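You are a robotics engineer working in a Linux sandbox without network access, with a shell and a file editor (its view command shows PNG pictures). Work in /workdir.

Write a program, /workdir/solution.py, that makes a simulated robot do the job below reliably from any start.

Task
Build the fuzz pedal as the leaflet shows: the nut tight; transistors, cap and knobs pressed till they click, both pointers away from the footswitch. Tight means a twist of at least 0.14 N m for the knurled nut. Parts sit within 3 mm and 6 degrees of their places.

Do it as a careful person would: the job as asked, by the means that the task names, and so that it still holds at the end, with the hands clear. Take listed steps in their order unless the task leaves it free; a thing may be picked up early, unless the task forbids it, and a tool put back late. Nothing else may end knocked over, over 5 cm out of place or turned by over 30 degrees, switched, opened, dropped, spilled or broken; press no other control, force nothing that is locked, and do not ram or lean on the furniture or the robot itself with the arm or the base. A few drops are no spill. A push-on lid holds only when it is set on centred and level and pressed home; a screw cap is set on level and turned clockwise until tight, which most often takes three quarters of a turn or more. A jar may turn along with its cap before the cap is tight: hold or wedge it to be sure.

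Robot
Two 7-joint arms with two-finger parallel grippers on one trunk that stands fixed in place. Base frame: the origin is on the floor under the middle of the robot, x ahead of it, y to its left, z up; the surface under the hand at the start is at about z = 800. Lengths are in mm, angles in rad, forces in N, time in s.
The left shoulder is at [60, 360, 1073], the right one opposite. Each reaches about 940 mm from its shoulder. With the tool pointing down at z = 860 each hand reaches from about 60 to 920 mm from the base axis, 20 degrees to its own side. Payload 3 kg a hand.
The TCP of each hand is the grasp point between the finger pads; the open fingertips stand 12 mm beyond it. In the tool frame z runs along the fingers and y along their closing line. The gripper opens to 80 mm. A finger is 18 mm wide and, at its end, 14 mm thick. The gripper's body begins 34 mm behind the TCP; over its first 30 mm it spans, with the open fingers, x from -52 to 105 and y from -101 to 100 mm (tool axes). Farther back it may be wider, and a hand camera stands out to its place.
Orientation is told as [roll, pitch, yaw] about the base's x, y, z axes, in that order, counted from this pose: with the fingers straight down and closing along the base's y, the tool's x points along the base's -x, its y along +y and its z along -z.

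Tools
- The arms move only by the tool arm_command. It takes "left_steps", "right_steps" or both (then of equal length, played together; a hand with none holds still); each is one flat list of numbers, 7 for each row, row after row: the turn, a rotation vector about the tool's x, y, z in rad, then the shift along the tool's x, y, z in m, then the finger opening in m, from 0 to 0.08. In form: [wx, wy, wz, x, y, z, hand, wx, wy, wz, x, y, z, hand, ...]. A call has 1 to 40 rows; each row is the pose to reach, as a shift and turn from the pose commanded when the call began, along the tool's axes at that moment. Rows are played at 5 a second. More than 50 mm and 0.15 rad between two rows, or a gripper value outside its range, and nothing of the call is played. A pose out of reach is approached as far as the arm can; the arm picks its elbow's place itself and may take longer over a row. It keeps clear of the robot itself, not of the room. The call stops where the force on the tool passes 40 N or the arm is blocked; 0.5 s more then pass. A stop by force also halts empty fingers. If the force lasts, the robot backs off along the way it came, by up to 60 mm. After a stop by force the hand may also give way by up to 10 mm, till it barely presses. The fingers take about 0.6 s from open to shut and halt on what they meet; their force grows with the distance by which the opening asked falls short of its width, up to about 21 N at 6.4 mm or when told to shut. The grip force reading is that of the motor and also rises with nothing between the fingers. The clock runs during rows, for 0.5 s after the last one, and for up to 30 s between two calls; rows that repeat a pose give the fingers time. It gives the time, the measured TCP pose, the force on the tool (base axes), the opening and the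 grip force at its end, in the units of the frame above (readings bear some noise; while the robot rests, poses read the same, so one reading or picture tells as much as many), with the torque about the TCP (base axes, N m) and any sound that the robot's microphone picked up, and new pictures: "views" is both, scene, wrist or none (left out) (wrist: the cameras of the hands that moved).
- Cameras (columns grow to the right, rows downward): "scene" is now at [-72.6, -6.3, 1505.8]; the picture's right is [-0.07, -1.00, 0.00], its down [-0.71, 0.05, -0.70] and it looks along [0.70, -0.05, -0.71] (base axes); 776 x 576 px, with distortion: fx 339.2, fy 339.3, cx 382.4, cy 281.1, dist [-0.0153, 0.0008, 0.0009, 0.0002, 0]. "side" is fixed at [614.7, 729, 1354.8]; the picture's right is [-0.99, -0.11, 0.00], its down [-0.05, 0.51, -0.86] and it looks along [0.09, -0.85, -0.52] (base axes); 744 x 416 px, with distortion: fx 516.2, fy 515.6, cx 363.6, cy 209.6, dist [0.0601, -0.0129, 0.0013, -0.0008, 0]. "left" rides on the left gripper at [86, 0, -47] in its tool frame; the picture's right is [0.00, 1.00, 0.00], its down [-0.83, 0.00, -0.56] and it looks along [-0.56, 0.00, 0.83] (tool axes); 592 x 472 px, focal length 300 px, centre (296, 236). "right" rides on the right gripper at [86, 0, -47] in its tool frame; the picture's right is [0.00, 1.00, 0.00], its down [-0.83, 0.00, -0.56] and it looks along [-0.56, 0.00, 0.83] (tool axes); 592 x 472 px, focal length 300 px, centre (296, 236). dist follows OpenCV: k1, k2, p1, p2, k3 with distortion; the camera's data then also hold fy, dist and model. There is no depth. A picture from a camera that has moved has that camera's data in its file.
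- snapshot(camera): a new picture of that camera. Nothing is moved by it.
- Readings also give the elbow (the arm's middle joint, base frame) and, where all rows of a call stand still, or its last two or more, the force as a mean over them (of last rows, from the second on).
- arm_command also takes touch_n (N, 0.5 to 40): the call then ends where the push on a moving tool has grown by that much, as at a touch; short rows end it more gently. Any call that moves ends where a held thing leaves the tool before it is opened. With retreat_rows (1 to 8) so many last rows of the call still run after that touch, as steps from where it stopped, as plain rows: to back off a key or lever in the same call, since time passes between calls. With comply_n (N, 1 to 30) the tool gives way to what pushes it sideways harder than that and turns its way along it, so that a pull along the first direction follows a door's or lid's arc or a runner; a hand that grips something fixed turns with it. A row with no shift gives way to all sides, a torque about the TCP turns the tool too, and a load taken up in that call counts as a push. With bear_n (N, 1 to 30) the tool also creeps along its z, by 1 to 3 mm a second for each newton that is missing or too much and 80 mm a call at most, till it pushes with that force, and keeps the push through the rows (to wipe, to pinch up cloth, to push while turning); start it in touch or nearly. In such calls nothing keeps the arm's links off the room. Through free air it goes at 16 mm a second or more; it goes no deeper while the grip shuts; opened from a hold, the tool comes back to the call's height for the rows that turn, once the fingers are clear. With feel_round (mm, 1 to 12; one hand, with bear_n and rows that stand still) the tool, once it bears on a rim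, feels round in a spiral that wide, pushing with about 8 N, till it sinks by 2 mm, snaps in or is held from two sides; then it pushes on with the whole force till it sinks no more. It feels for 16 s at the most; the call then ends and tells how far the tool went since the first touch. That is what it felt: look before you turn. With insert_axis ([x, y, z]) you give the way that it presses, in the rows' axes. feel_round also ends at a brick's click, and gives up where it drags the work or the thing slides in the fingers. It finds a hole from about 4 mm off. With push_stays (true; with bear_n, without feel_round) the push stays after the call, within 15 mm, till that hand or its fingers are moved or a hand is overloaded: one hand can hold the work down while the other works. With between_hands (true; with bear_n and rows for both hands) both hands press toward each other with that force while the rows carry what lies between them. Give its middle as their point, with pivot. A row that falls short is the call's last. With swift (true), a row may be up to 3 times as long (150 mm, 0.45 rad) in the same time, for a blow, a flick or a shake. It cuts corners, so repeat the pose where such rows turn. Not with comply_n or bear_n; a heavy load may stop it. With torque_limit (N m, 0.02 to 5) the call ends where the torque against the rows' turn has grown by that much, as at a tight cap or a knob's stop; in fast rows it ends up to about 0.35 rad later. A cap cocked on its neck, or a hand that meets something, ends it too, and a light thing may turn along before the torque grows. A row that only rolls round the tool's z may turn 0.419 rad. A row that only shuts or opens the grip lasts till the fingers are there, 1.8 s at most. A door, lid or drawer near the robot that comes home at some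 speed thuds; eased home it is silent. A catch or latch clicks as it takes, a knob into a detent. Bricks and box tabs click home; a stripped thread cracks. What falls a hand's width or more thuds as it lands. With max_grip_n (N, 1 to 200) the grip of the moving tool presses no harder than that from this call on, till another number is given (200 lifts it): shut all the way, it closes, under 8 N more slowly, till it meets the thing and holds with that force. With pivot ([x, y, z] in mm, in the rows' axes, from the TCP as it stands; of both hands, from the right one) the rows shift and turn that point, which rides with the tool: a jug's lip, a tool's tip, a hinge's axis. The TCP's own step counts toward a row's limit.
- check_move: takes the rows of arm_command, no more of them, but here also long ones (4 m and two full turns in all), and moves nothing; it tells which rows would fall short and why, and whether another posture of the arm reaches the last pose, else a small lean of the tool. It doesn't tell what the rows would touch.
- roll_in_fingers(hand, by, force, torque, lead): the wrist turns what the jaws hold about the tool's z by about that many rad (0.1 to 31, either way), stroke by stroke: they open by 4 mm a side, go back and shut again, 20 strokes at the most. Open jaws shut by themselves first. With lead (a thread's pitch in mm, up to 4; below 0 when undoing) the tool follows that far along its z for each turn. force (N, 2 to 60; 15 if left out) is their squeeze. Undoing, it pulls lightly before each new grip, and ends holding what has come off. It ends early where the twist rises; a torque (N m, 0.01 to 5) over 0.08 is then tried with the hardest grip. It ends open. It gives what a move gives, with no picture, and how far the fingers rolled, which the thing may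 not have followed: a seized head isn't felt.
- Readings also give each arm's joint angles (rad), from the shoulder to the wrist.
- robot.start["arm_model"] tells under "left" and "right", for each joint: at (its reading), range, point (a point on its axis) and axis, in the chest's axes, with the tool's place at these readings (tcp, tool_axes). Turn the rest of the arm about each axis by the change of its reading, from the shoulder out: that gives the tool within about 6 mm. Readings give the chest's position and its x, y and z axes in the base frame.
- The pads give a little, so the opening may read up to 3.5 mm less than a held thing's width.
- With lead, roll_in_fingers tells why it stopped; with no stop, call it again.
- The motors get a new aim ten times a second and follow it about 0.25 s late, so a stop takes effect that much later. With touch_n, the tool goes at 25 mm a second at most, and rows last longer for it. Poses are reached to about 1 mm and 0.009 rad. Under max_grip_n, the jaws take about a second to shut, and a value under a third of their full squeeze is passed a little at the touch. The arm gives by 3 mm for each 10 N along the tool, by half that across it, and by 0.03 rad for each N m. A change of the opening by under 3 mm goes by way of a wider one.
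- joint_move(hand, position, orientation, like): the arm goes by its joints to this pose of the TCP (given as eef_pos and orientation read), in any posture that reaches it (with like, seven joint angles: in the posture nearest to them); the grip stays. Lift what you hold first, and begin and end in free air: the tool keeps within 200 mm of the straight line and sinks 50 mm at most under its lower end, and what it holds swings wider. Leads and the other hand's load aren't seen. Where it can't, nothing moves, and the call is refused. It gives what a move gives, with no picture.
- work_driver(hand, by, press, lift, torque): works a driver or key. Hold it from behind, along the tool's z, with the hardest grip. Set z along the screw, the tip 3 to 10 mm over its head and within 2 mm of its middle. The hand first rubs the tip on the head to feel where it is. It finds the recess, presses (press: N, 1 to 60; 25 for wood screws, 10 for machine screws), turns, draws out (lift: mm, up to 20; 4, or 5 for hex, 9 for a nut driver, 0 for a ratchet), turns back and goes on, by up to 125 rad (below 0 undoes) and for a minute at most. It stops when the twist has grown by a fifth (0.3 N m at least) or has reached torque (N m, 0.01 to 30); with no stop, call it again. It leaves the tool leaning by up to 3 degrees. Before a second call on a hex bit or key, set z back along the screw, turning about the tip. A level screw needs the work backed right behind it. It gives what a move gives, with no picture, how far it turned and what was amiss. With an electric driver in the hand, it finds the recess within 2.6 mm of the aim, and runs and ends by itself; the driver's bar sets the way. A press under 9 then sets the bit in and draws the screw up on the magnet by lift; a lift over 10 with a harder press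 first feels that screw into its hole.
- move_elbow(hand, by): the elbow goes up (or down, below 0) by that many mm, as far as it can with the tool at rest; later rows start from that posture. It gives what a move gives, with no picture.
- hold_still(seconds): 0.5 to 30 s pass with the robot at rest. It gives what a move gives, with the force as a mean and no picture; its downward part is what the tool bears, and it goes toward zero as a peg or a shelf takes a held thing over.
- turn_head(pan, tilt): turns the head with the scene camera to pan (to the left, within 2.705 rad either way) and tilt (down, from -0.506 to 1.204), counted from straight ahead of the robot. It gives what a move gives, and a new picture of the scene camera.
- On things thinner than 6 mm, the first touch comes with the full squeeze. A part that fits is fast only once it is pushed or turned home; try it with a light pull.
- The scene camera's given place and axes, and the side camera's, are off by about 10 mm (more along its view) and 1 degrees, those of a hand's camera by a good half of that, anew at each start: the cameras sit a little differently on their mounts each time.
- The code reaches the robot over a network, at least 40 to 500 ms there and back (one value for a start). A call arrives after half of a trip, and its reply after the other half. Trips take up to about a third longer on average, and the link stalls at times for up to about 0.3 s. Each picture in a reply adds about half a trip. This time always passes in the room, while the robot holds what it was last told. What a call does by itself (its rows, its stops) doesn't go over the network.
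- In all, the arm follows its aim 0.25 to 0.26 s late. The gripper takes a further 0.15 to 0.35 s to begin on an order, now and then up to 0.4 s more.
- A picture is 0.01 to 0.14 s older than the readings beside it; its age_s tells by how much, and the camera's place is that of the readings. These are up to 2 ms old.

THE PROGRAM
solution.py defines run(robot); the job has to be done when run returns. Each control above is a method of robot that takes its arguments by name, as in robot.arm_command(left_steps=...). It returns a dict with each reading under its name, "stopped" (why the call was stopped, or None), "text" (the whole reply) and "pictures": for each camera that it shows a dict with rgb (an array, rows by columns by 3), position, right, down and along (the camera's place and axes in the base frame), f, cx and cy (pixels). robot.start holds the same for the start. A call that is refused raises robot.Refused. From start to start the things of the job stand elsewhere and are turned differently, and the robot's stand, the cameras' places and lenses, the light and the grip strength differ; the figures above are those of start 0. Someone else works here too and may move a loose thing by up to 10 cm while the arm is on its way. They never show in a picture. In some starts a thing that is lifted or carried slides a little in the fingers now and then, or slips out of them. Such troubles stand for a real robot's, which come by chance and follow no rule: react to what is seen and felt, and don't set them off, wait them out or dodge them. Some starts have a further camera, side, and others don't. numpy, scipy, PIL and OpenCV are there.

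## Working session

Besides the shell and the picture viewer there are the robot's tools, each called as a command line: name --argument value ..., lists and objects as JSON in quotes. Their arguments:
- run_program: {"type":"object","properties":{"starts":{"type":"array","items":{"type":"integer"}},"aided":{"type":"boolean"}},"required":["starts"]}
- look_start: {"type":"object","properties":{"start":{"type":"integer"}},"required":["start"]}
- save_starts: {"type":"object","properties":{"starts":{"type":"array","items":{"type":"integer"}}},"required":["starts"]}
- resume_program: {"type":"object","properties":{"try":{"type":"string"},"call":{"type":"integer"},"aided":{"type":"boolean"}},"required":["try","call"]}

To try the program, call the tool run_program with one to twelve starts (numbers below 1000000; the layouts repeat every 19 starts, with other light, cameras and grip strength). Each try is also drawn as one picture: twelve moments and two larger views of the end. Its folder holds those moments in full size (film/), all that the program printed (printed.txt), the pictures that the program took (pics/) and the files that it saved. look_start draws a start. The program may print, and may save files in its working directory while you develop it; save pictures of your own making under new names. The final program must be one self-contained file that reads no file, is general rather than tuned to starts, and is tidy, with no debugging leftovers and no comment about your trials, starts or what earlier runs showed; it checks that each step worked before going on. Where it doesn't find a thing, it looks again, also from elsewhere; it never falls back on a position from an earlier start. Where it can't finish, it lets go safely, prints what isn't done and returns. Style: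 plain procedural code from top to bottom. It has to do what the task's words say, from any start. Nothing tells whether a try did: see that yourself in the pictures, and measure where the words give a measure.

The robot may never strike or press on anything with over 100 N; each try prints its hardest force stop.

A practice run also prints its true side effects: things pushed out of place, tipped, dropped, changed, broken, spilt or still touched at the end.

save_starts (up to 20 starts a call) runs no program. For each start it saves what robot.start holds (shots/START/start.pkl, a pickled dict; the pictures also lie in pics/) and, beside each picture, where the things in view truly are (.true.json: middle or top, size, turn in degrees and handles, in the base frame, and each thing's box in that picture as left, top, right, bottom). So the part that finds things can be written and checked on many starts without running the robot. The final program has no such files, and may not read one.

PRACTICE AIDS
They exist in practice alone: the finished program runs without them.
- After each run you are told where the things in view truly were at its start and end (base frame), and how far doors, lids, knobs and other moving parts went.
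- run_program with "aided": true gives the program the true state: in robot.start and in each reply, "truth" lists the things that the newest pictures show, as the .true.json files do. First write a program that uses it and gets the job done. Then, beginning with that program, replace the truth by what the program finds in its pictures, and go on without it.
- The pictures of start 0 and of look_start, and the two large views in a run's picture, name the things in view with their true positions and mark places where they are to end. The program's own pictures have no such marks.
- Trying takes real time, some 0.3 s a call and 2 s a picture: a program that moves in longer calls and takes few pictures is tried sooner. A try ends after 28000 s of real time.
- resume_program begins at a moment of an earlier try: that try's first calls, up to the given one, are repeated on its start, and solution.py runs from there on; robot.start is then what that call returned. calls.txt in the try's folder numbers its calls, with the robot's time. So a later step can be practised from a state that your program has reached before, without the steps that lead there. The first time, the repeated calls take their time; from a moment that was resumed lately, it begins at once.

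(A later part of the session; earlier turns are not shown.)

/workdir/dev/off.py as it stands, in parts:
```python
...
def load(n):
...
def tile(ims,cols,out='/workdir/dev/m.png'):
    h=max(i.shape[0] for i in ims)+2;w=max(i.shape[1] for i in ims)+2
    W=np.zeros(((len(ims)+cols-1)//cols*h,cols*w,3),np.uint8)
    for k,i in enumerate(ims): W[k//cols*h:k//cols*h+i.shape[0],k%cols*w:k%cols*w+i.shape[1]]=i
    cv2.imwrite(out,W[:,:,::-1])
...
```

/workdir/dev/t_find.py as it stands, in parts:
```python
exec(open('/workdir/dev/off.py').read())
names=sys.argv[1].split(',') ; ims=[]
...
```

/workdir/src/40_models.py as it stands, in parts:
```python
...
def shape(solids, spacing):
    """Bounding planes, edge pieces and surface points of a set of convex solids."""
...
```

```bash
cd /workdir; cat src/40_models.py src/50_fit.py src/60_find.py
```

```text
# ---------------------------------------------------------------- shapes of the kit

def lathe(colour, profile, x=0.0, y=0.0):
    """A round convex solid from (diameter, height) pairs."""
    return colour, np.vstack([ring_points(diameter / 2, z, 24) for diameter, z in profile]) + [x, y, 0]


def drum(colour, diameter, bottom, top, x=0.0, y=0.0):
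    return lathe(colour, ((diameter, bottom), (diameter, top)), x, y)


def block(colour, xs, ys, zs):
    return colour, np.array(list(itertools.product(xs, ys, zs)), float)


def shape(solids, spacing):
    """Bounding planes, edge pieces and surface points of a set of convex solids."""
    planes, edges, skin, colours = [], [], [], []
    random = np.random.default_rng(0)
    for colour, corners in solids:
        hull = ConvexHull(corners)
        normals = hull.equations[:, :3]
        planes.append(np.unique(hull.equations.round(5), axis=0))
        for face, k in itertools.product(range(len(normals)), range(3)):
            other = hull.neighbors[face, k]
            if other > face and normals[face] @ normals[other] < 0.9999:
                a, b = corners[np.delete(hull.simplices[face], k)]
                count = int(np.linalg.norm(b - a) / spacing) + 1
                edges += [(a + (b - a) * (i + 0.5) / count, (b - a) / count, normals[face], normals[other]) for i in range(count)]
        triangles = corners[hull.simplices]
        areas = np.cumsum(np.linalg.norm(np.cross(*np.swapaxes(triangles[:, 1:] - triangles[:, :1], 0, 1)), axis=1) / 2)
        for face in np.searchsorted(areas, np.arange(spacing ** 2, areas[-1], 2 * spacing ** 2)):
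            skin.append((random.dirichlet((1, 1, 1)) @ triangles[face], normals[face]))
            colours.append(colour)
    corners = np.vstack([corners for _, corners in solids])
    return {'solids': solids, 'planes': np.vstack(planes), 'firsts': np.cumsum([0] + [len(p) for p in planes[:-1]]),
            'edges': np.array(edges), 'skin': np.array(skin), 'colours': np.array(colours), 'spacing': spacing,
            'corners': corners, 'middle': (corners.min(0) + corners.max(0)) / 2, 'size': np.ptp(corners, axis=0)}


def knob_solids(colour, pointer):
    return [drum(colour, 22.6, 0, 2.8), lathe(colour, ((20.4, 1), (19.2, 16.3))),
            block(pointer, (1, 11), (-0.8, 0.8), (16.7, 16.9)), drum('black', 6.4, -0.08, 0.5)]


SWITCH_X, CRADLE_X, BOARD_X = -60.0, -28.0, 32.5
SOCKET_X, POT_X, PAIR_Y = -15.5, 21.5, (14.4, -14.4)
SHAPES = {
    'mat': shape([block('wood', (-100, 100), (-260, 260), (-12, 0)), block('teal', (-89, 89), (-249, 249), (-1, 0.08))], 12),
    'base': shape([block('steel', (-78, 78), (-30, 30), (6.6, 7.2)), block('black', (-60, 60), (-12, 12), (0, 7)),
                   block('blue', (-68.8, -51.2), (-8.8, 8.8), (7, 38.3)),
                   drum('steel', 12, 37, 52, SWITCH_X), lathe('steel', ((6, 51), (6, 65), (2.7, 68)), SWITCH_X),
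                   block('black', (-41.2, -13.3), (-24.3, 24.3), (7, 7.7))]
                  + [block('black', (x - 1.2, x + 1.2), (-20, 20), (7, 13)) for x in (-43.7, -12.3)]
                  + [drum('brass', 7.8, 7, 13.2, x, y) for x, y in ((2, 0), (35, 0), (58, 17), (58, -17))]
                  + [lathe('brass', ((4, 13), (4, 19.7), (1.5, 21.5)), x) for x in (2, 35)], 3.0),
    'board': shape([block('green', (-37.6, 37.6), (-24.1, 24.1), (0, 1))]
                   + [drum('black', 5.3, 0.5, 1.08, x) for x in (-30.6, 2.5)]
                   + [solid for y in PAIR_Y for solid in (
                       drum('cream', 12.3, 0.5, 8, SOCKET_X, y), drum('black', 4.9, 7, 8.08, SOCKET_X, y),
                       drum('steel', 16.7, 0.5, 12.7, POT_X, y), drum('brass', 7, 12, 15, POT_X, y),
                       lathe('steel', ((6.1, 14), (6.1, 36.5), (2.5, 40)), POT_X, y))], 2.5),
    'cover': shape([block('orange', (-77, 77), (-29, 29), (0, 33.7)), drum('black', 13.1, 33, 33.78, SWITCH_X)]
                   + [drum('black', 7.6, 33, 33.78, BOARD_X + POT_X, y) for y in PAIR_Y], 3.5),
    'battery': shape([block('black', (-23.8, 21.3), (-12.7, 12.7), (0, 15.6)), block('yellow', (8, 21.4), (-12.8, 12.8), (15.5, 15.9))]
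                     + [block('steel', (21, 24.5), (y - 3, y + 3), (6, 11)) for y in (-6.4, 6.4)], 2.0),
    'transistor': shape([lathe('brass', ((2.5, 0), (4.2, 1), (4.2, 6))), drum('steel', 11.2, 5.6, 6.2), drum('steel', 9.2, 6, 16)], 1.0),
    'nut': shape([drum('brass', 22.2, 0, 9.6), drum('black', 12.5, -0.08, 9.68)], 1.5),
    'cap': shape([lathe('grey', ((22.1, 0), (22.1, 9.2), (19.8, 11.1), (8, 12.7))), drum('black', 6.4, -0.08, 1)], 1.5),
    'cream knob': shape(knob_solids('cream', 'black'), 1.5),
    'blue knob': shape(knob_solids('blue', 'cream'), 1.5)}


def first_hit(model, pose, starts, ends):
    """The share of each line from start to end at which it enters the model; 1 where it doesn't."""
    planes = (model['planes'] @ inverse(pose)).astype(np.float32)
    start, end = (np.asarray(points, np.float32) @ planes[:, :3].T + (planes[:, 3] + 0.03) for points in (starts, ends))
    entering = start - end > 1e-4
    crossing = start / np.where(entering, start - end, np.minimum(start - end, -1e-4))
    enters = np.maximum.reduceat(np.where(entering, crossing, 0), model['firsts'], 1)
    leaves = np.minimum.reduceat(np.where(entering, 1, crossing), model['firsts'], 1)
    return np.where(enters < leaves, enters, 1).min(1)


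def shape_of(name):
    return SHAPES[name.rstrip(' 12')]


def middle_of(name, pose=None):
    return apply(state['parts'][name] if pose is None else pose, [shape_of(name)['middle']])[..., 0, :]


def tilt_of(pose):
    return angle_between(pose[..., :3, 2], UP)


# ---------------------------------------------------------------- fitting shapes to pictures

FINGER = shape([block('black', (-9.5, 9.5), (-0.3, 15.5), (-5, TIP + 0.5)), block('black', (-11, 11), (6, 28), (-60, -4.5))], 50)
LARGE = ('mat', 'base', 'cover')
MAT_TINT = np.array([4.14, -0.21, 0.05])
# Against the mat: log brightness and its spread, the two ends of a range of (log r/g, log b/g), and its width.
COLOURS = {'teal': (0, 0.35, (0, 0), (0.05, 0), 0.055), 'wood': (0.5, 0.6, (0.38, -0.32), (0.56, -0.56), 0.06),
           'steel': (0.5, 0.7, (0.2, -0.04), (0.3, -0.18), 0.05), 'grey': (-0.25, 0.45, (0.21, -0.05), (0.3, -0.17), 0.05),
           'black': (-0.8, 0.55, (0.22, -0.03), (0.35, -0.25), 0.08), 'cream': (0.9, 0.5, (0.24, -0.17), (0.32, -0.33), 0.04),
           'blue': (0, 0.7, (0, 0.25), (-0.55, 0.55), 0.12), 'green': (0.2, 0.45, (0, -0.28), (-0.7, -0.68), 0.08),
           'orange': (0.4, 0.55, (0.68, -0.6), (0.88, -1.35), 0.08), 'brass': (0.2, 0.7, (0.4, -0.62), (0.58, -1.15), 0.07),
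           'yellow': (0.9, 0.35, (0.33, -0.55), (0.42, -1.7), 0.06)}


def sample(image, pixels):
    pixels = np.asarray(pixels, np.float32)
    flat = pixels.reshape(len(pixels), -1, 2)
    return cv2.remap(image, flat, None, cv2.INTER_LINEAR, borderMode=cv2.BORDER_REPLICATE).reshape(pixels.shape[:-1] + (-1,))


def tones(rgb):
    red, green, blue = np.moveaxis(np.log(rgb.astype(np.float32) + 6), -1, 0)
    return np.stack([green, red - green, blue - green], -1)


def likeness(rgb, hand, colour):
    """How surely each pixel has this colour and not that of the wood or the mat, from 0 to 1."""
    tone = tones(rgb) - state['tint'][hand].astype(np.float32)
    fits = {}
    for name in {colour, 'wood', 'teal'}:
        level, spread, first, last, breadth = COLOURS[name]
        span, chroma = np.float32(np.subtract(last, first)), tone[..., 1:] - np.float32(first)
        off = chroma - np.clip(chroma @ span / (span @ span), 0, 1)[..., None] * span
        fits[name] = np.exp(-0.5 * (((tone[..., 0] - level) / spread) ** 2 + (off[..., 0] ** 2 + off[..., 1] ** 2) / breadth ** 2))
    return fits[colour] / (sum(fits.values()) + 0.04)


def in_sight(view, points, name):
    """Which points lie in the picture with neither a finger nor another large part in front of them."""
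    eye, pixels = camera(view)[:3, 3], project(view, points)
    shown = ((pixels > 3) & (pixels < np.array(view['rgb'].shape[1::-1]) - 4)).all(1)
    screens = [(SHAPES[other], state['parts'][other]) for other in LARGE if other != name and other in state['parts']]
    for model, pose in screens + [(FINGER, pose) for pose in view['fingers']]:
        if shown.any():
            shown[shown] = first_hit(model, pose, [eye], points[shown] + 0.6 * UP) == 1
    return shown


def outline(model, eye):
    """The model's edges as an eye in its own frame sees them: points, directions and lengths."""
    point, piece, first, second = np.swapaxes(model['edges'], 0, 1)
    ray = eye - point
    faces = (np.einsum('ij,ij->i', first, ray) > 0) * 1 + (np.einsum('ij,ij->i', second, ray) > 0)
    keep = np.flatnonzero((faces == 1) | ((faces == 2) & (np.einsum('ij,ij->i', first, second) < 0.5)))
    keep = keep[first_hit(model, np.eye(4), [eye], point[keep]) == 1]
    along = np.sum(piece[keep] * unit(ray[keep]), 1)
    lengths = np.sqrt(np.maximum(np.sum(piece[keep] ** 2, 1) - along ** 2, 0))
    return point[keep], piece[keep], lengths * np.where(faces[keep] == 1, 1, 0.7)


def surface(model, eye):
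    """The model's surface as an eye in its own frame sees it: points, colours and areas."""
    point, normal = np.swapaxes(model['skin'], 0, 1)
    facing = np.einsum('ij,ij->i', normal, unit(eye - point))
    keep = np.flatnonzero(facing > 0.15)
    keep = keep[first_hit(model, np.eye(4), [eye], point[keep]) == 1]
    return point[keep], model['colours'][keep], facing[keep] * 2 * model['spacing'] ** 2


def eye_in(pose, view):
    return pose[:3, :3].T @ (camera(view)[:3, 3] - pose[:3, 3])


def shown_edges(view, name, pose):
    points, pieces, lengths = outline(shape_of(name), eye_in(pose, view))
    shown = in_sight(view, apply(pose, points), name)
    return points[shown], pieces[shown], lengths[shown]


def nearest_edges(view, pose, points, pieces, reach):
    """For each edge piece: its normal in the picture, how far along it the best edge lies, and how clear that is (0 to 1)."""
    pixels = project(view, apply(pose, points))
    along = unit(project(view, apply(pose, points + 0.1 * pieces)) - pixels)
    normals = along[:, ::-1] * [1, -1]
    count = int(np.ceil(4 * reach)) + 3
    steps = 0.5 * np.arange(-count, count + 1)
    spots = pixels[:, None, None] + steps[:, None, None] * normals[:, None, None] + along[:, None, None] * [[-1], [0], [1]]
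    profile = sample(view['rgb'], spots).mean(2)
    slope = np.linalg.norm(profile[:, 3:] - profile[:, :-3], axis=2)
    before, middle, after = slope[:, :-2], slope[:, 1:-1], slope[:, 2:]
    steps = steps[2:-3] + 0.25 + np.clip(0.25 * (after - before) / np.maximum(2 * middle - before - after, 1e-3), -0.25, 0.25)
    clearness = middle / (middle + 6 + 0.15 * profile.mean((1, 2))[:, None]) * (middle >= np.maximum(before, after))
    best = np.arange(len(steps)), np.argmax(clearness ** 2 * np.exp(-0.5 * (steps / reach) ** 2), 1)
    return normals, steps[best], clearness[best]


def refine(name, pose, views, reaches=(2.5, 1.5, 1, 0.7), prior=None):
    """Moves the part's model till its edges lie on those of the pictures.

    prior is a pose and six spreads (shifts and turns in that pose's axes) that hold the model near it."""
    centre = pose_of(shape_of(name)['middle'])
    for reach in reaches:
        edges = [shown_edges(view, name, pose) for view in views]
        for _ in range(2):
            frame = (pose if prior is None else prior[0]) @ centre
            frame[:3, 3] = (pose @ centre)[:3, 3]
            rows, errors = [np.diag([0.3] * 3 + [3.0] * 3)], [np.zeros(6)]
            for view, (points, pieces, lengths) in zip(views, edges):
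                if len(points) > 4:
                    normals, distances, clearness = nearest_edges(view, pose, points, pieces, reach)
                    placed = apply(pose, points)
                    nudged = project(view, placed + 0.1 * frame[:3, :3].T[:, None]) - project(view, placed)
                    pulls = 10 * np.sum(nudged * normals, 2).T
                    weights = np.sqrt(lengths) * clearness / (1 + (distances / reach) ** 2)
                    rows.append(np.c_[pulls, np.cross(apply(inverse(frame), placed), pulls)] * weights[:, None])
                    errors.append(distances * weights)
            if prior is not None:
                offset = inverse(prior[0] @ centre) @ pose @ centre
                rows.append(np.diag(1 / np.array(prior[1])))
                errors.append(-np.r_[offset[:3, 3], turn_of(offset)] / prior[1])
            step = np.linalg.lstsq(np.vstack(rows), np.concatenate(errors), rcond=None)[0]
            pose = frame @ pose_of(step[:3], step[3:]) @ inverse(frame) @ pose
    return pose


def agreement(name, pose, views):
    """How well the pictures bear out the part at this pose: the share of its edges that they show,
    the share of its surface that has the right colour, and the weight of all this evidence."""
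    model = shape_of(name)
    edges, areas = np.array([0, 5.0]), {colour: np.array([0, 1.0]) for colour in set(model['colours'])}
    for view in views:
        points, pieces, lengths = shown_edges(view, name, pose)
        if len(points) > 4:
            _, distances, clearness = nearest_edges(view, pose, points, pieces, 0.8)
            edges += [np.minimum(2 * clearness, 1) * np.exp(-0.5 * (distances / 0.7) ** 2) @ lengths, lengths.sum()]
        points, colours, patches = surface(model, eye_in(pose, view))
        shown = in_sight(view, apply(pose, points), name)
        for colour in set(colours[shown]):
            these = shown & (colours == colour)
            found = likeness(sample(view['rgb'], project(view, apply(pose, points[these]))), view['hand'], colour)
            areas[colour] += [found @ patches[these], patches[these].sum()]
    area = sum(areas.values())
    return edges[0] / edges[1], area[0] / area[1], edges @ [1, -0.45] + area @ [1, -0.3] / (2 * model['spacing'])


# ---------------------------------------------------------------- finding the parts

def ground_under(points):
    local = np.abs(apply(inverse(state['parts']['mat']), points))
    return np.where((local[..., 0] < 100) & (local[..., 1] < 260), MAT_Z, TABLE_Z)


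def colour_spots(name, views, centre, extent, count):
    """The places (and turns) round the centre where the pictures show a patch of the part's colour and size."""
    model = shape_of(name)
    commonest = max(set(model['colours']), key=list(model['colours']).count)
    colours = {'mat': ['teal'], 'battery': ['black', 'yellow', 'cream']}.get(name, [commonest])
    length, breadth, height = model['size']
    step = float(np.clip(min(length, breadth) / 12, 1.5, 5))
    grid = np.stack(np.meshgrid(*[np.arange(-half, half, step) for half in extent], [0.0], indexing='ij'), -1)[:, :, 0] + centre
    lift = {'mat': 0, 'base': 8, 'board': 10, 'cover': 30}.get(name, 0.6 * height)
    grid[..., 2] = MAT_Z if name == 'mat' else ndimage.uniform_filter(ground_under(grid), int(16 / step)) + lift
    total, seen = np.zeros((2,) + grid.shape[:2], np.float32)
    for view in views:
        pixels = project(view, grid)
        free = (sample(open_pixels(view), pixels)[..., 0] > 250) * (250 / np.linalg.norm(grid - camera(view)[:3, 3], axis=2)) ** 3
        total += free * np.max([likeness(sample(view['rgb'], pixels), view['hand'], colour) for colour in colours], 0)
        seen += free
    yaws = np.arange(0, np.pi, np.pi / 24) if max(length, breadth) > 30 else np.zeros(1)
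    half = int((np.hypot(length, breadth) / 2 + 10) / step)
    offsets = np.stack(np.meshgrid(*[np.arange(-half, half + 1) * step] * 2, [0.0], indexing='ij'), -1)[:, :, 0]
    scores = []
    for yaw in yaws:
        local = np.abs(apply(spin(-yaw), offsets))
        outside = np.maximum(local[..., 0] - length / 2, local[..., 1] - breadth / 2) if len(yaws) > 1 \
            else np.linalg.norm(local, axis=2) - breadth / 2
        inside, ring = outside < 0, (outside > 3) & (outside < 10)
        scores.append(cv2.filter2D(total / (seen + 0.3), -1, np.float32(inside / inside.sum() - ring / ring.sum())))
    best = np.max(scores, 0)
    for other, pose in state['parts'].items():
        if other not in (name, 'mat'):
            local = np.abs(apply(inverse(pose), grid) - shape_of(other)['middle'])[..., :2]
            best[(local < shape_of(other)['size'][:2] / 2 + 2).all(2)] = 0
    spots = []
    while len(spots) < count and best.max() > 0.06:
        at = np.unravel_index(np.argmax(best), best.shape)
        spots.append((pose_of(grid[at]) @ spin(yaws[np.argmax(np.array(scores)[:, at[0], at[1]])]), best[at]))
        best[np.linalg.norm(grid - grid[at], axis=2) < max(0.8 * breadth, 14)] = 0
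    return spots


def find_mat(views):
    """Finds the work board by its blue-green mat, and takes that colour as each camera's reference."""
    for spot, _ in colour_spots('mat', views, np.array([700.0, 0, 0]), (350, 600), 1):
        pose = spot @ spin(np.pi * (spot[0, 0] < 0))
        pose = refine('mat', pose, views, (8, 5, 3, 2, 1), (pose, (99, 99, 0.01, 1e-4, 1e-4, 9)))
        points = apply(pose, box_points((-80, 80), (-240, 240), (0, 0), 12))
        for hand in HANDS:
            colours = np.vstack([sample(view['rgb'], project(view, points))[in_sight(view, points, 'mat')]
                                 for view in views if view['hand'] == hand])
            state['tint'][hand] = np.median(tones(colours[likeness(colours, hand, 'teal') > 0.3]), 0)
        state['parts']['mat'] = pose


def edge_and_colour_maps(view, name, centre, radius, blur):
    """A patch of the picture as maps of edge direction and of each of the part's colours; blank where it is hidden."""
    eye = camera(view)
    distance = np.linalg.norm(centre - eye[:3, 3])
    aim = unit(centre - eye[:3, 3])
    across = unit(np.cross(eye[:3, 1], aim))
    axes = np.array([across, np.cross(aim, across)])
    steps = np.arange(-radius, radius, 0.6 * blur)
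    points = centre + steps[None, :, None] * axes[0] + steps[:, None, None] * axes[1]
    softened = cv2.GaussianBlur(view['rgb'], (0, 0), max(0.3 * blur * view['lens'][0, 0] / distance, 0.3))
    rgb = sample(softened, project(view, points)).astype(np.float32)
    coarse = points[::3, ::3] - eye[:3, 3]
    coarse = eye[:3, 3] + coarse * np.minimum((centre[2] - eye[2, 3]) / coarse[..., 2:], 1)
    shown = cv2.resize(np.float32(in_sight(view, coarse.reshape(-1, 3), name)).reshape(coarse.shape[:2]), rgb.shape[:2])
    dx, dy = cv2.Sobel(rgb, -1, 1, 0, scale=0.25), cv2.Sobel(rgb, -1, 0, 1, scale=0.25)
    strength = (dx * dx + dy * dy).sum(2) + (4 + 0.12 * rgb.mean(2)) ** 2
    maps = {'edge': np.dstack([(dy * dy - dx * dx).sum(2) / strength, -2 * (dx * dy).sum(2) / strength])}
    maps.update({colour: likeness(rgb, view['hand'], colour)[..., None] - 0.3 for colour in set(shape_of(name)['colours'])})
    maps = {key: cv2.GaussianBlur(np.float32(image * shown[..., None]), (0, 0), 1.0) for key, image in maps.items()}

    def pixels(places):
        rays = places - eye[:3, 3]
        return np.float32((rays @ axes.T * distance / (rays @ aim)[:, None] + radius) / (0.6 * blur))
    return maps, pixels


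def search(name, poses, shifts, views, blur):
    """The poses, each moved by the shift that suits the pictures best, the best first."""
    model = shape_of(name)
    centre = middle_of(name, poses).mean(0) + shifts.mean(0)
    radius = np.linalg.norm(model['size']) / 2 + np.linalg.norm(shifts - shifts.mean(0), axis=1).max() + 6
    scores = np.zeros((len(poses), len(shifts)))
    for view in views:
        maps, pixels = edge_and_colour_maps(view, name, centre, radius, blur)
        moves = (pixels(centre + shifts) - pixels(centre[None]))[:, None]
        for score, pose in zip(scores, poses):
            points, pieces, lengths = outline(model, eye_in(pose, view))
            spots = pixels(apply(pose, points))
            angles = 2 * heading(pixels(apply(pose, points + pieces)) - spots)
            weights = np.float32(np.c_[np.cos(angles), np.sin(angles)] * lengths[:, None])
            score += sample(maps['edge'], spots + moves).reshape(len(shifts), -1) @ weights.ravel()
            points, colours, areas = surface(model, eye_in(pose, view))
            for colour in set(colours):
                these = colours == colour
                found = sample(maps[colour], pixels(apply(pose, points[these])) + moves)[..., 0]
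                score += found @ areas[these] / (2 * model['spacing'])
    return (pose_of(shifts[scores.argmax(1)]) @ poses)[np.argsort(-scores.max(1))]


def resting_turns(name, yaw):
    """The ways in which the part may lie."""
    around = np.arange(24) * np.pi / 12
    if name in ('base', 'board', 'cover'):
        return spin(yaw + np.add.outer([0, np.pi], [-0.14, -0.07, 0, 0.07, 0.14]).ravel())
    if name == 'battery':
        tilts = pose_of(turn=[(roll, nod, 0) for roll, nod in ((0, 0), (0.4, 0), (-0.4, 0), (0, 0.4), (0, -0.4),
                                                               (np.pi / 2, 0), (-np.pi / 2, 0), (np.pi, 0))])
        return (spin(around)[:, None] @ tilts).reshape(-1, 4, 4)
    tilts = pitch(np.array([0.4, 0.75, np.pi / 2] if name == 'nut' else [0.4, 0.75, 1.65, 2.5]))
    tilted = (spin(around)[:, None] @ tilts).reshape(-1, 4, 4)
    return np.concatenate([spin(around if 'knob' in name else around[:1]), tilted] + [DOWN[None]] * (name != 'nut'))


def grid_of(xs, ys, zs):
    return np.array(list(itertools.product(xs, ys, zs)), float)


def best_fit(name, poses, views, tries=4):
    """Fits the first few poses that differ from each other. Returns the best fit and its agreement with the pictures."""
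    fits = []
    axes = slice(2, 3) if shape_of(name)['size'].max() < 30 else slice(0, 3)
    while len(poses) and len(fits) < tries:
        fits.append(refine(name, poses[0], views, (4, 2.5, 1.5, 1, 0.7)))
        poses = poses[np.abs(poses - poses[0])[:, :3, axes].max((1, 2)) > 0.28]
    marks = np.array([agreement(name, pose, views) for pose in fits])
    return fits[np.argmax(marks[:, 2])], marks[np.argmax(marks[:, 2])]


def fit_at(name, spot, views):
    """The part's pose near a spot on the bench, and how well the pictures bear it out."""
    model = shape_of(name)
    centre = spot[:3, 3]
    blur = float(np.clip(model['size'].max() / 15, 1.2, 2.5))
    poses = resting_turns(name, heading(spot[:3, 0])) @ pose_of(-model['middle'])
    grounds = ground_under(centre + ring_points(model['size'].max() / 2, 0, 12))
    lowest = apply(poses, model['corners'])[..., 2].min(1)
    poses = pose_of(np.c_[np.tile(centre[:2], (len(poses), 1)), grounds.min() - lowest]) @ poses
    offsets = np.arange(-5, 6) * blur
    lifts = np.arange(0, np.ptp(grounds) + (10 if name in ('board', 'battery') else 4), 2.9)
    return best_fit(name, search(name, poses, grid_of(offsets, offsets, lifts), views[::2], blur), views)


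def best_views(name, centre, views, count=5):
    """The nearest pictures that show the place freely."""
    points = centre + ring_points(shape_of(name)['size'].max() / 2.5, 0, 8)
    costs = [np.linalg.norm(camera(view)[:3, 3] - centre) / (in_sight(view, points, name).mean() ** 2 + 0.01) for view in views]
    return [views[i] for i in np.argsort(costs)[:count]]
```

```bash
cd /workdir; cat dev/main_data.py dev/mk.sh dev/off.py
```

```text
import pickle,time,os
KIND={'pedal base':'base','fuzz circuit board':'board','pedal cover':'cover','nine volt battery':'battery','germanium transistor':'transistor','knurled nut':'nut','footswitch cap':'cap','pointer knob':'knob'}
def log(*a):
    with open('log.txt','a') as f: print(*a,file=f)
def run(robot):
    start_state(robot); T={}
    snap=robot.snapshot
    class R:
        start=robot.start; arm_command=staticmethod(robot.arm_command)
        def snapshot(self,camera):
            r=snap(camera=camera); t=r['truth']
            for x in (t['things'] if isinstance(t,dict) else t): T[(x['name'],tuple(x['centre']))]=x
            return r
    robot=R(); t0=time.time()
    high=overview(robot); calibrate(sum(high,[])); find_mat(sum(high,[])); note_clutter(high)
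    log('high',len(high),time.time()-t0,state['reading']['time_s'])
    low=[]
    for x,y in ((-30,-130),(130,-130),(130,170),(-30,170)):
        low+=look(robot,apply(state['parts']['mat'],[(x,y,0)])[0],235)
    calibrate(sum(high+low,[])); note_clutter(high+low)
    state['clutter']=np.maximum(state['clutter'],modelled_heights(['mat']))
    log('low',len(low),time.time()-t0,state['reading']['time_s'])
    close=[]
    for t in sorted(T.values(),key=lambda t:t['centre'][1]):
        k=KIND.get(t['name'])
        if k:
            c=np.array(t['centre']); H=state['clutter'].copy(); i,j=cells(c); r=14 if k not in('base','board','cover','battery') else 28
            H[i-r:i+r,j-r:j+r]=np.minimum(H[i-r:i+r,j-r:j+r],c[2]-4); set_heights(H); state['wide']=cv2.dilate(state['clutter'],disc(9))+3
            pairs=look(robot,c,{'base':170,'cover':170,'board':140}.get(k,125))
            close.append((t,pairs))
            log(k,len(pairs),[(p[0]['hand'],int(np.linalg.norm(p[0]['given'][:3,3]-c)),int(np.degrees(angle_between(p[0]['given'][:3,3]-c,UP))),int(np.degrees(heading(p[0]['given'][:3,3]-c)))) for p in pairs],int(time.time()-t0),state['reading']['time_s'])
    for v in sum(high+low,[]): v.pop('layer',None)
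    pickle.dump({'high':high,'low':low,'close':close,'correction':state['correction'],'things':list(T.values()),'start':{k:v for k,v in robot.start.items() if k not in('pictures',)}},open('survey.pkl','wb'))
#!/bin/bash
cd /workdir; cat src/[0-8]*.py "$@" > solution.py; python3 -c "import ast;ast.parse(open('solution.py').read())"
import pickle,glob,sys,time,json,os,re
for _f in sorted(glob.glob('/workdir/src/[0-8]*.py')): exec(compile(open(_f).read(),_f,'exec'))
class Rb: pass
def load(n):
    f=glob.glob(f'/workdir/runs/02[34]_start{n}/survey.pkl')[0]
    d=pickle.load(open(f,'rb')); r=Rb(); r.start=d['start']; start_state(r)
    d['low']=[p for p in d['low'] if len(p)==2]
    c=f'/workdir/dev/cache/cal{n}.pkl'
    if os.path.exists(c): state['correction']=pickle.load(open(c,'rb'))
    for p in d['high']+d['low']:
        for v in p:
            T=v['given']@inverse(CAMERA_MOUNT); v.setdefault('nearest',135)
            v.setdefault('fingers',[T@spin(a)@pose_of((0,v['opening']/2,0)) for a in (0,np.pi)])
    return d
def true_things(n):
    T={}
    for f in glob.glob(f'/workdir/shots/{n%19}/pics/*.true.json'):
        for x in json.load(open(f))['things']: T[(x['name'],tuple(x['centre']))]=x
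    return list(T.values())
ALL=[3,95,97,99,100,101,102,105,107,109,110,111,113]
def tile(ims,cols,out='/workdir/dev/m.png'):
    h=max(i.shape[0] for i in ims)+2;w=max(i.shape[1] for i in ims)+2
    W=np.zeros(((len(ims)+cols-1)//cols*h,cols*w,3),np.uint8)
    for k,i in enumerate(ims): W[k//cols*h:k//cols*h+i.shape[0],k%cols*w:k%cols*w+i.shape[1]]=i
    cv2.imwrite(out,W[:,:,::-1])
KIND={'pedal base':'base','fuzz circuit board':'board','pedal cover':'cover','nine volt battery':'battery','germanium transistor':'transistor','knurled nut':'nut','footswitch cap':'cap','pointer knob':'knob'}
def true_pose(t,kind):
    m=SHAPES[kind]; yaw=np.radians(t['yaw']+(0 if kind=='battery' else 90))
    P=pose_of(t['centre'])@spin(yaw+(np.pi if kind=='battery' else 0))@pose_of(-m['middle'])
    return P
def draw(v,model,pose,size=200,pad=1.5,edges=True):
    c=project(v,apply(pose,model['corners'])); mid=(c.min(0)+c.max(0))/2; r=np.ptp(c,axis=0).max()/2*pad; s=size/2/r
    M=np.array([[-s,0,size/2+s*mid[0]],[0,-s,size/2+s*mid[1]]])
    im=cv2.warpAffine(v['rgb'],M,(size,size),flags=cv2.INTER_CUBIC); im=(255*(im/255.)**0.8).astype(np.uint8)
    if edges:
        for p in project(v,apply(pose,outline(model,eye_in(pose,v))[0]))@M[:,:2].T+M[:,2]:
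            x,y=np.round(p).astype(int)
            if 0<=x<size and 0<=y<size: im[y:y+1+(s>3),x:x+1+(s>3)]=(255,0,255)
    return im
cv2.setNumThreads(1)
NEW=[116,120,126,128,132]
def load2(n):
    d=pickle.load(open(glob.glob(f'/workdir/runs/02[67]_start{n}/survey.pkl')[0],'rb')); r=Rb(); r.start=d['start']; start_state(r)
    state['correction']=d['correction']; c=f'/workdir/dev/cache/mat{n}.pkl'
    if not os.path.exists(c):
        find_mat(sum(d['high'],[])); pickle.dump((state['parts'],state['tint']),open(c,'wb'))
    state['parts'],state['tint']=pickle.load(open(c,'rb'))
    for t,_ in d['close']:
        if KIND[t['name']] in LARGE: state['parts'][KIND[t['name']]]=true_pose(t,KIND[t['name']])
    return d
def name_of(t,pairs):
    k=KIND[t['name']]
    if k!='knob': return k
    v=pairs[0][0]; c=sample(v['rgb'],project(v,t['centre']+ring_points(4,2,12)))
    return 'blue knob' if likeness(c,v['hand'],'blue').mean()>0.3 else 'cream knob'
```

View /workdir/start0/pics/000_scene.png

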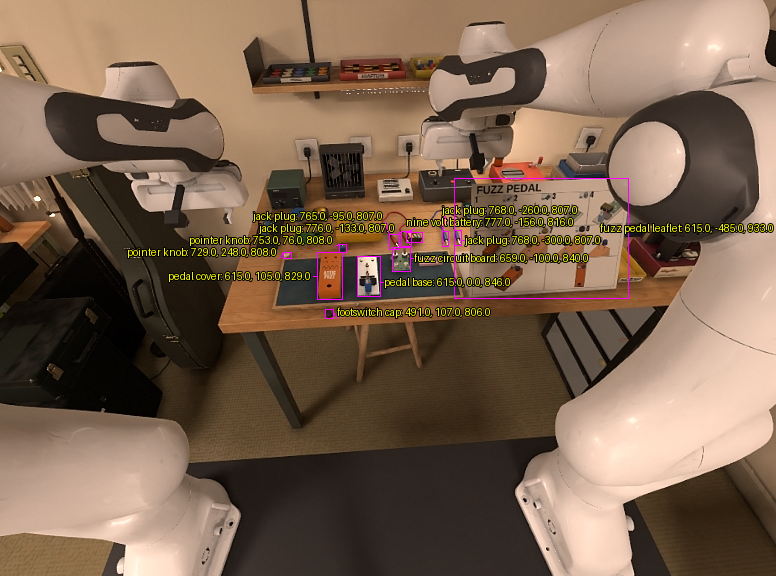

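View /workdir/start0/pics/000_side.png

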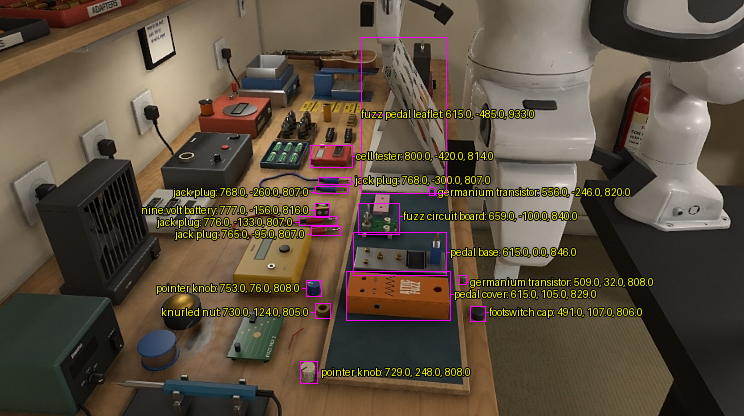

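```bash
cd /workdir; cat dev/main_x.py; ls runs/028_start0 runs/028_start0/pics; ls shots/1 shots/1/pics; python3 -c "
import json;d=json.load(open('shots/1/pics/000_scene.true.json'));print(d.keys());[print(t) for t in d['things'] if 'knob' in t['name'] or 'leaf' in t['name']]"
```

```text
import pickle
def run(robot):
    start_state(robot); set_heights(np.full(MAP_SIZE,900.)); out=[]
    def go(h,P,**k):
        if miss(h,P)>150:
            q,ok=solve_joints(h,P[None]); e=Rotation.from_matrix((P@DOWN)[:3,:3]).as_euler('xyz')
            try: take_reading(robot.joint_move(hand=h,position=P[:3,3].tolist(),orientation=e.tolist(),like=q[0].tolist()))
            except robot.Refused as x: print('refused',h,ok,str(x)[:150]); return
        s=move(robot,h,P,**k); return s
    go('right',pose_of((560,-120,1100))@DOWN)
    for yaw in (-1.57,-0.8,-2.2):
        go('left',viewing_pose(np.array([520,-120,1260.]),400,yaw,1.4))
        v=photo(robot,'left'); v['q']=joints('right'); v['T']=tool_pose('right'); out.append(v)
    go('left',pose_of((520,300,1150))@DOWN)
    axis=unit(np.array([0,1,1.])); zA=unit(np.array([0,1,-1.])); c=np.array([520,0,1100.])
    def frame(p,x,z): T=np.eye(4); T[:3,:3]=np.c_[x,np.cross(z,x),z]; T[:3,3]=p; return T
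    for sa in (-1,1):
        A=frame(c-8*zA-9*axis,sa*axis,zA); go('right',A,opening=4)
        for sb in (1,-1):
            B=frame(c+14.5*axis,sb*zA,-axis)
            go('left',B@pose_of((0,0,-90)),opening=26); m0=miss('left',B@pose_of((0,0,-90)))
            s=move(robot,'left',B,step=10,touch_n=4)
            print(sa,sb,'ik',solve_joints('right',A[None])[1],solve_joints('left',B[None])[1],'miss',round(miss('right',A),1),round(m0,1),round(miss('left',B),1),s,[l for l in state['reading']['text'].split('\n') if not l.startswith(('left_','right_','chest','head','time_s')) and 'joints allow' not in l and 'stops so far' not in l])
            v=photo(robot,'left'); v['q']=joints('right'); v['T']=tool_pose('right'); out.append(v)
            move(robot,'left',B@pose_of((0,0,-200)))
    pickle.dump({'views':out,'start':{k:v for k,v in robot.start.items() if k!='pictures'}},open('x.pkl','wb'))
runs/028_start0:
calls.txt
film
film.png
pics
printed.txt
solution.py
x.pkl

runs/028_start0/pics:
000_left.json
000_left.png
000_right.json
000_right.png
000_scene.json
000_scene.png
000_side.json
000_side.png
006_left.json
006_left.png
008_left.json
008_left.png
010_left.json
010_left.png
021_left.json
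021_left.png
027_left.json
027_left.png
037_left.json
037_left.png
044_left.json
044_left.png
shots/1:
pics
start.pkl

shots/1/pics:
000_left.json
000_left.png
000_left.true.json
000_right.json
000_right.png
000_right.true.json
000_scene.json
000_scene.png
000_scene.true.json
000_side.json
000_side.png
000_side.true.json
dict_keys(['time_s', 'things'])
{'name': 'pointer knob', 'centre': [595.0, 180.0, 808.0], 'size': [23.0, 22.0, 17.0], 'yaw': 56.0, 'tilt': 0, 'foot_top_z': [800.0, 817.0], 'box': [317, 303, 326, 314]}
{'name': 'pointer knob', 'centre': [787.0, 137.0, 820.0], 'size': [23.0, 22.0, 17.0], 'yaw': -75.0, 'tilt': 0, 'foot_top_z': [812.0, 829.0], 'box': [341, 255, 349, 263]}
{'name': 'fuzz pedal leaflet', 'centre': [715.0, -535.0, 933.0], 'size': [420.0, 193.0, 265.0], 'yaw': -90.0, 'tilt': 0, 'foot_top_z': [800.0, 1065.0], 'box': [499, 192, 697, 312]}
```

```bash
cd /workdir; cat > dev/t_leaf.py <<'E'
exec(open('/workdir/dev/off.py').read())
ims=[]
for n in range(19):
    best=None
    for f in glob.glob(f'/workdir/shots/{n}/pics/*.true.json'):
        for t in json.load(open(f))['things']:
            if 'leaflet' in t['name'] and 'side' not in f:
                b=t.get('box') or t.get('box_px'); a=(b[2]-b[0])*(b[3]-b[1])
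                if best is None or a>best[0]: best=(a,f,b)
    a,f,b=best
    im=cv2.imread(f.replace('.true.json','.png'))[:,:,::-1]
    b=[int(max(0,x)) for x in b]
    c=im[b[1]:b[3],b[0]:b[2]]; s=min(380/c.shape[1],270/c.shape[0])
    ims.append(cv2.resize(c,None,fx=s,fy=s,interpolation=cv2.INTER_CUBIC))
tile(ims,4)
E
python3 dev/t_leaf.py
```

```text
Traceback (most recent call last):
  File "/workdir/dev/t_leaf.py", line 8, in <module>
    b=t.get('box') or t.get('box_px'); a=(b[2]-b[0])*(b[3]-b[1])
                                          ~^^^
TypeError: 'NoneType' object is not subscriptable
```

```bash
cd /workdir; sed -i "s/if 'leaflet' in t\['name'\] and 'side' not in f:/if 'leaflet' in t['name'] and 'side' not in f and t.get('box'):/" dev/t_leaf.py; python3 dev/t_leaf.py
```

```text
Traceback (most recent call last):
  File "/workdir/dev/t_leaf.py", line 10, in <module>
    a,f,b=best
    ^^^^^
TypeError: cannot unpack non-iterable NoneType object
```

View /workdir/dev/m.png

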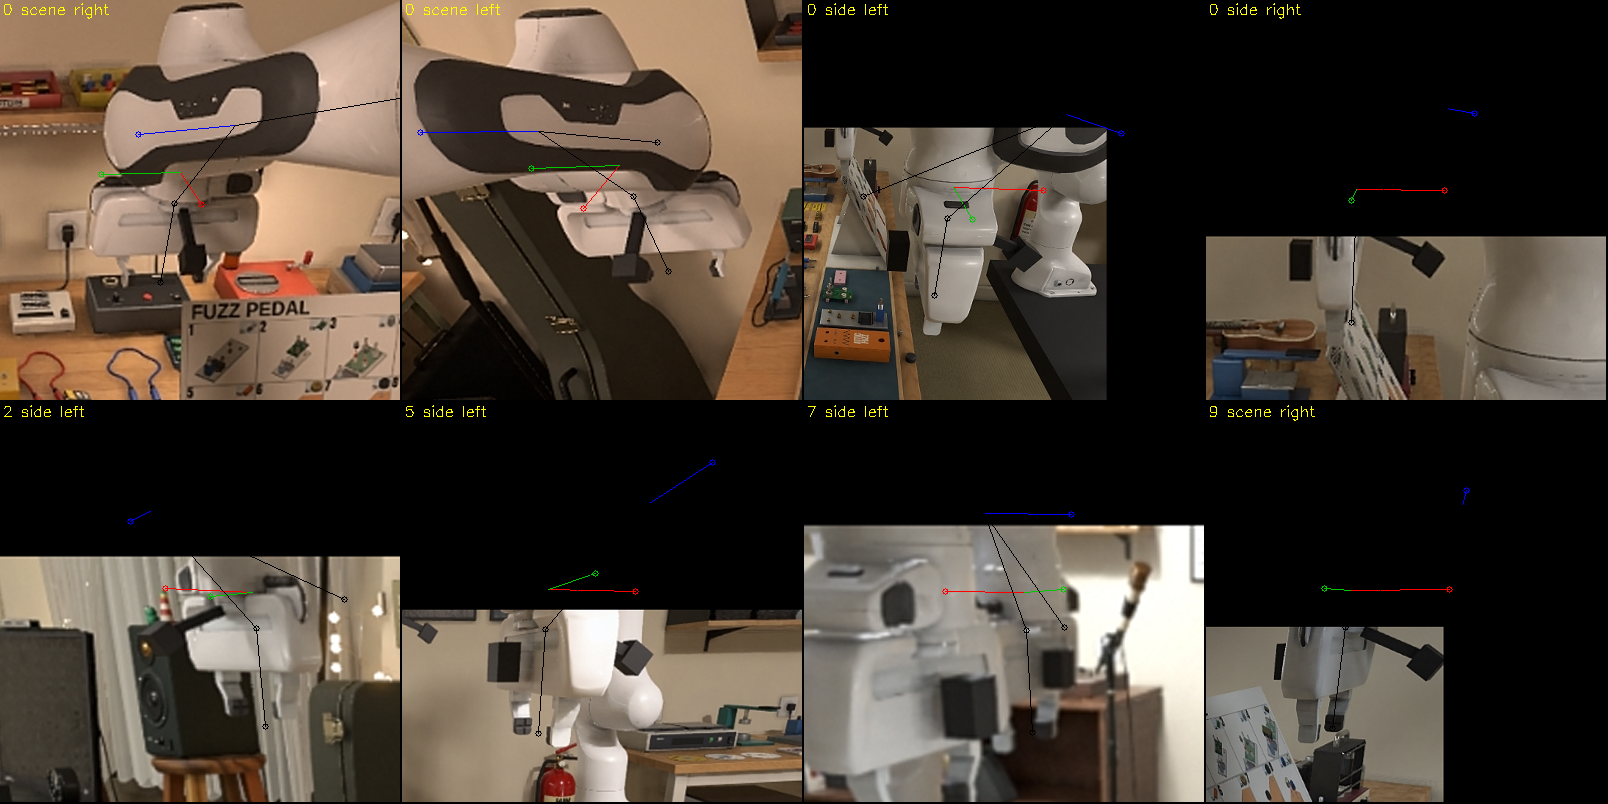

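```bash
cd /workdir; sed -i "s/ and 'side' not in f and t.get('box'):/ and t.get('box'):/; s/    a,f,b=best/    if best is None: print('none',n); continue\n    a,f,b=best/" dev/t_leaf.py; python3 dev/t_leaf.py
```

```text
none 11
```

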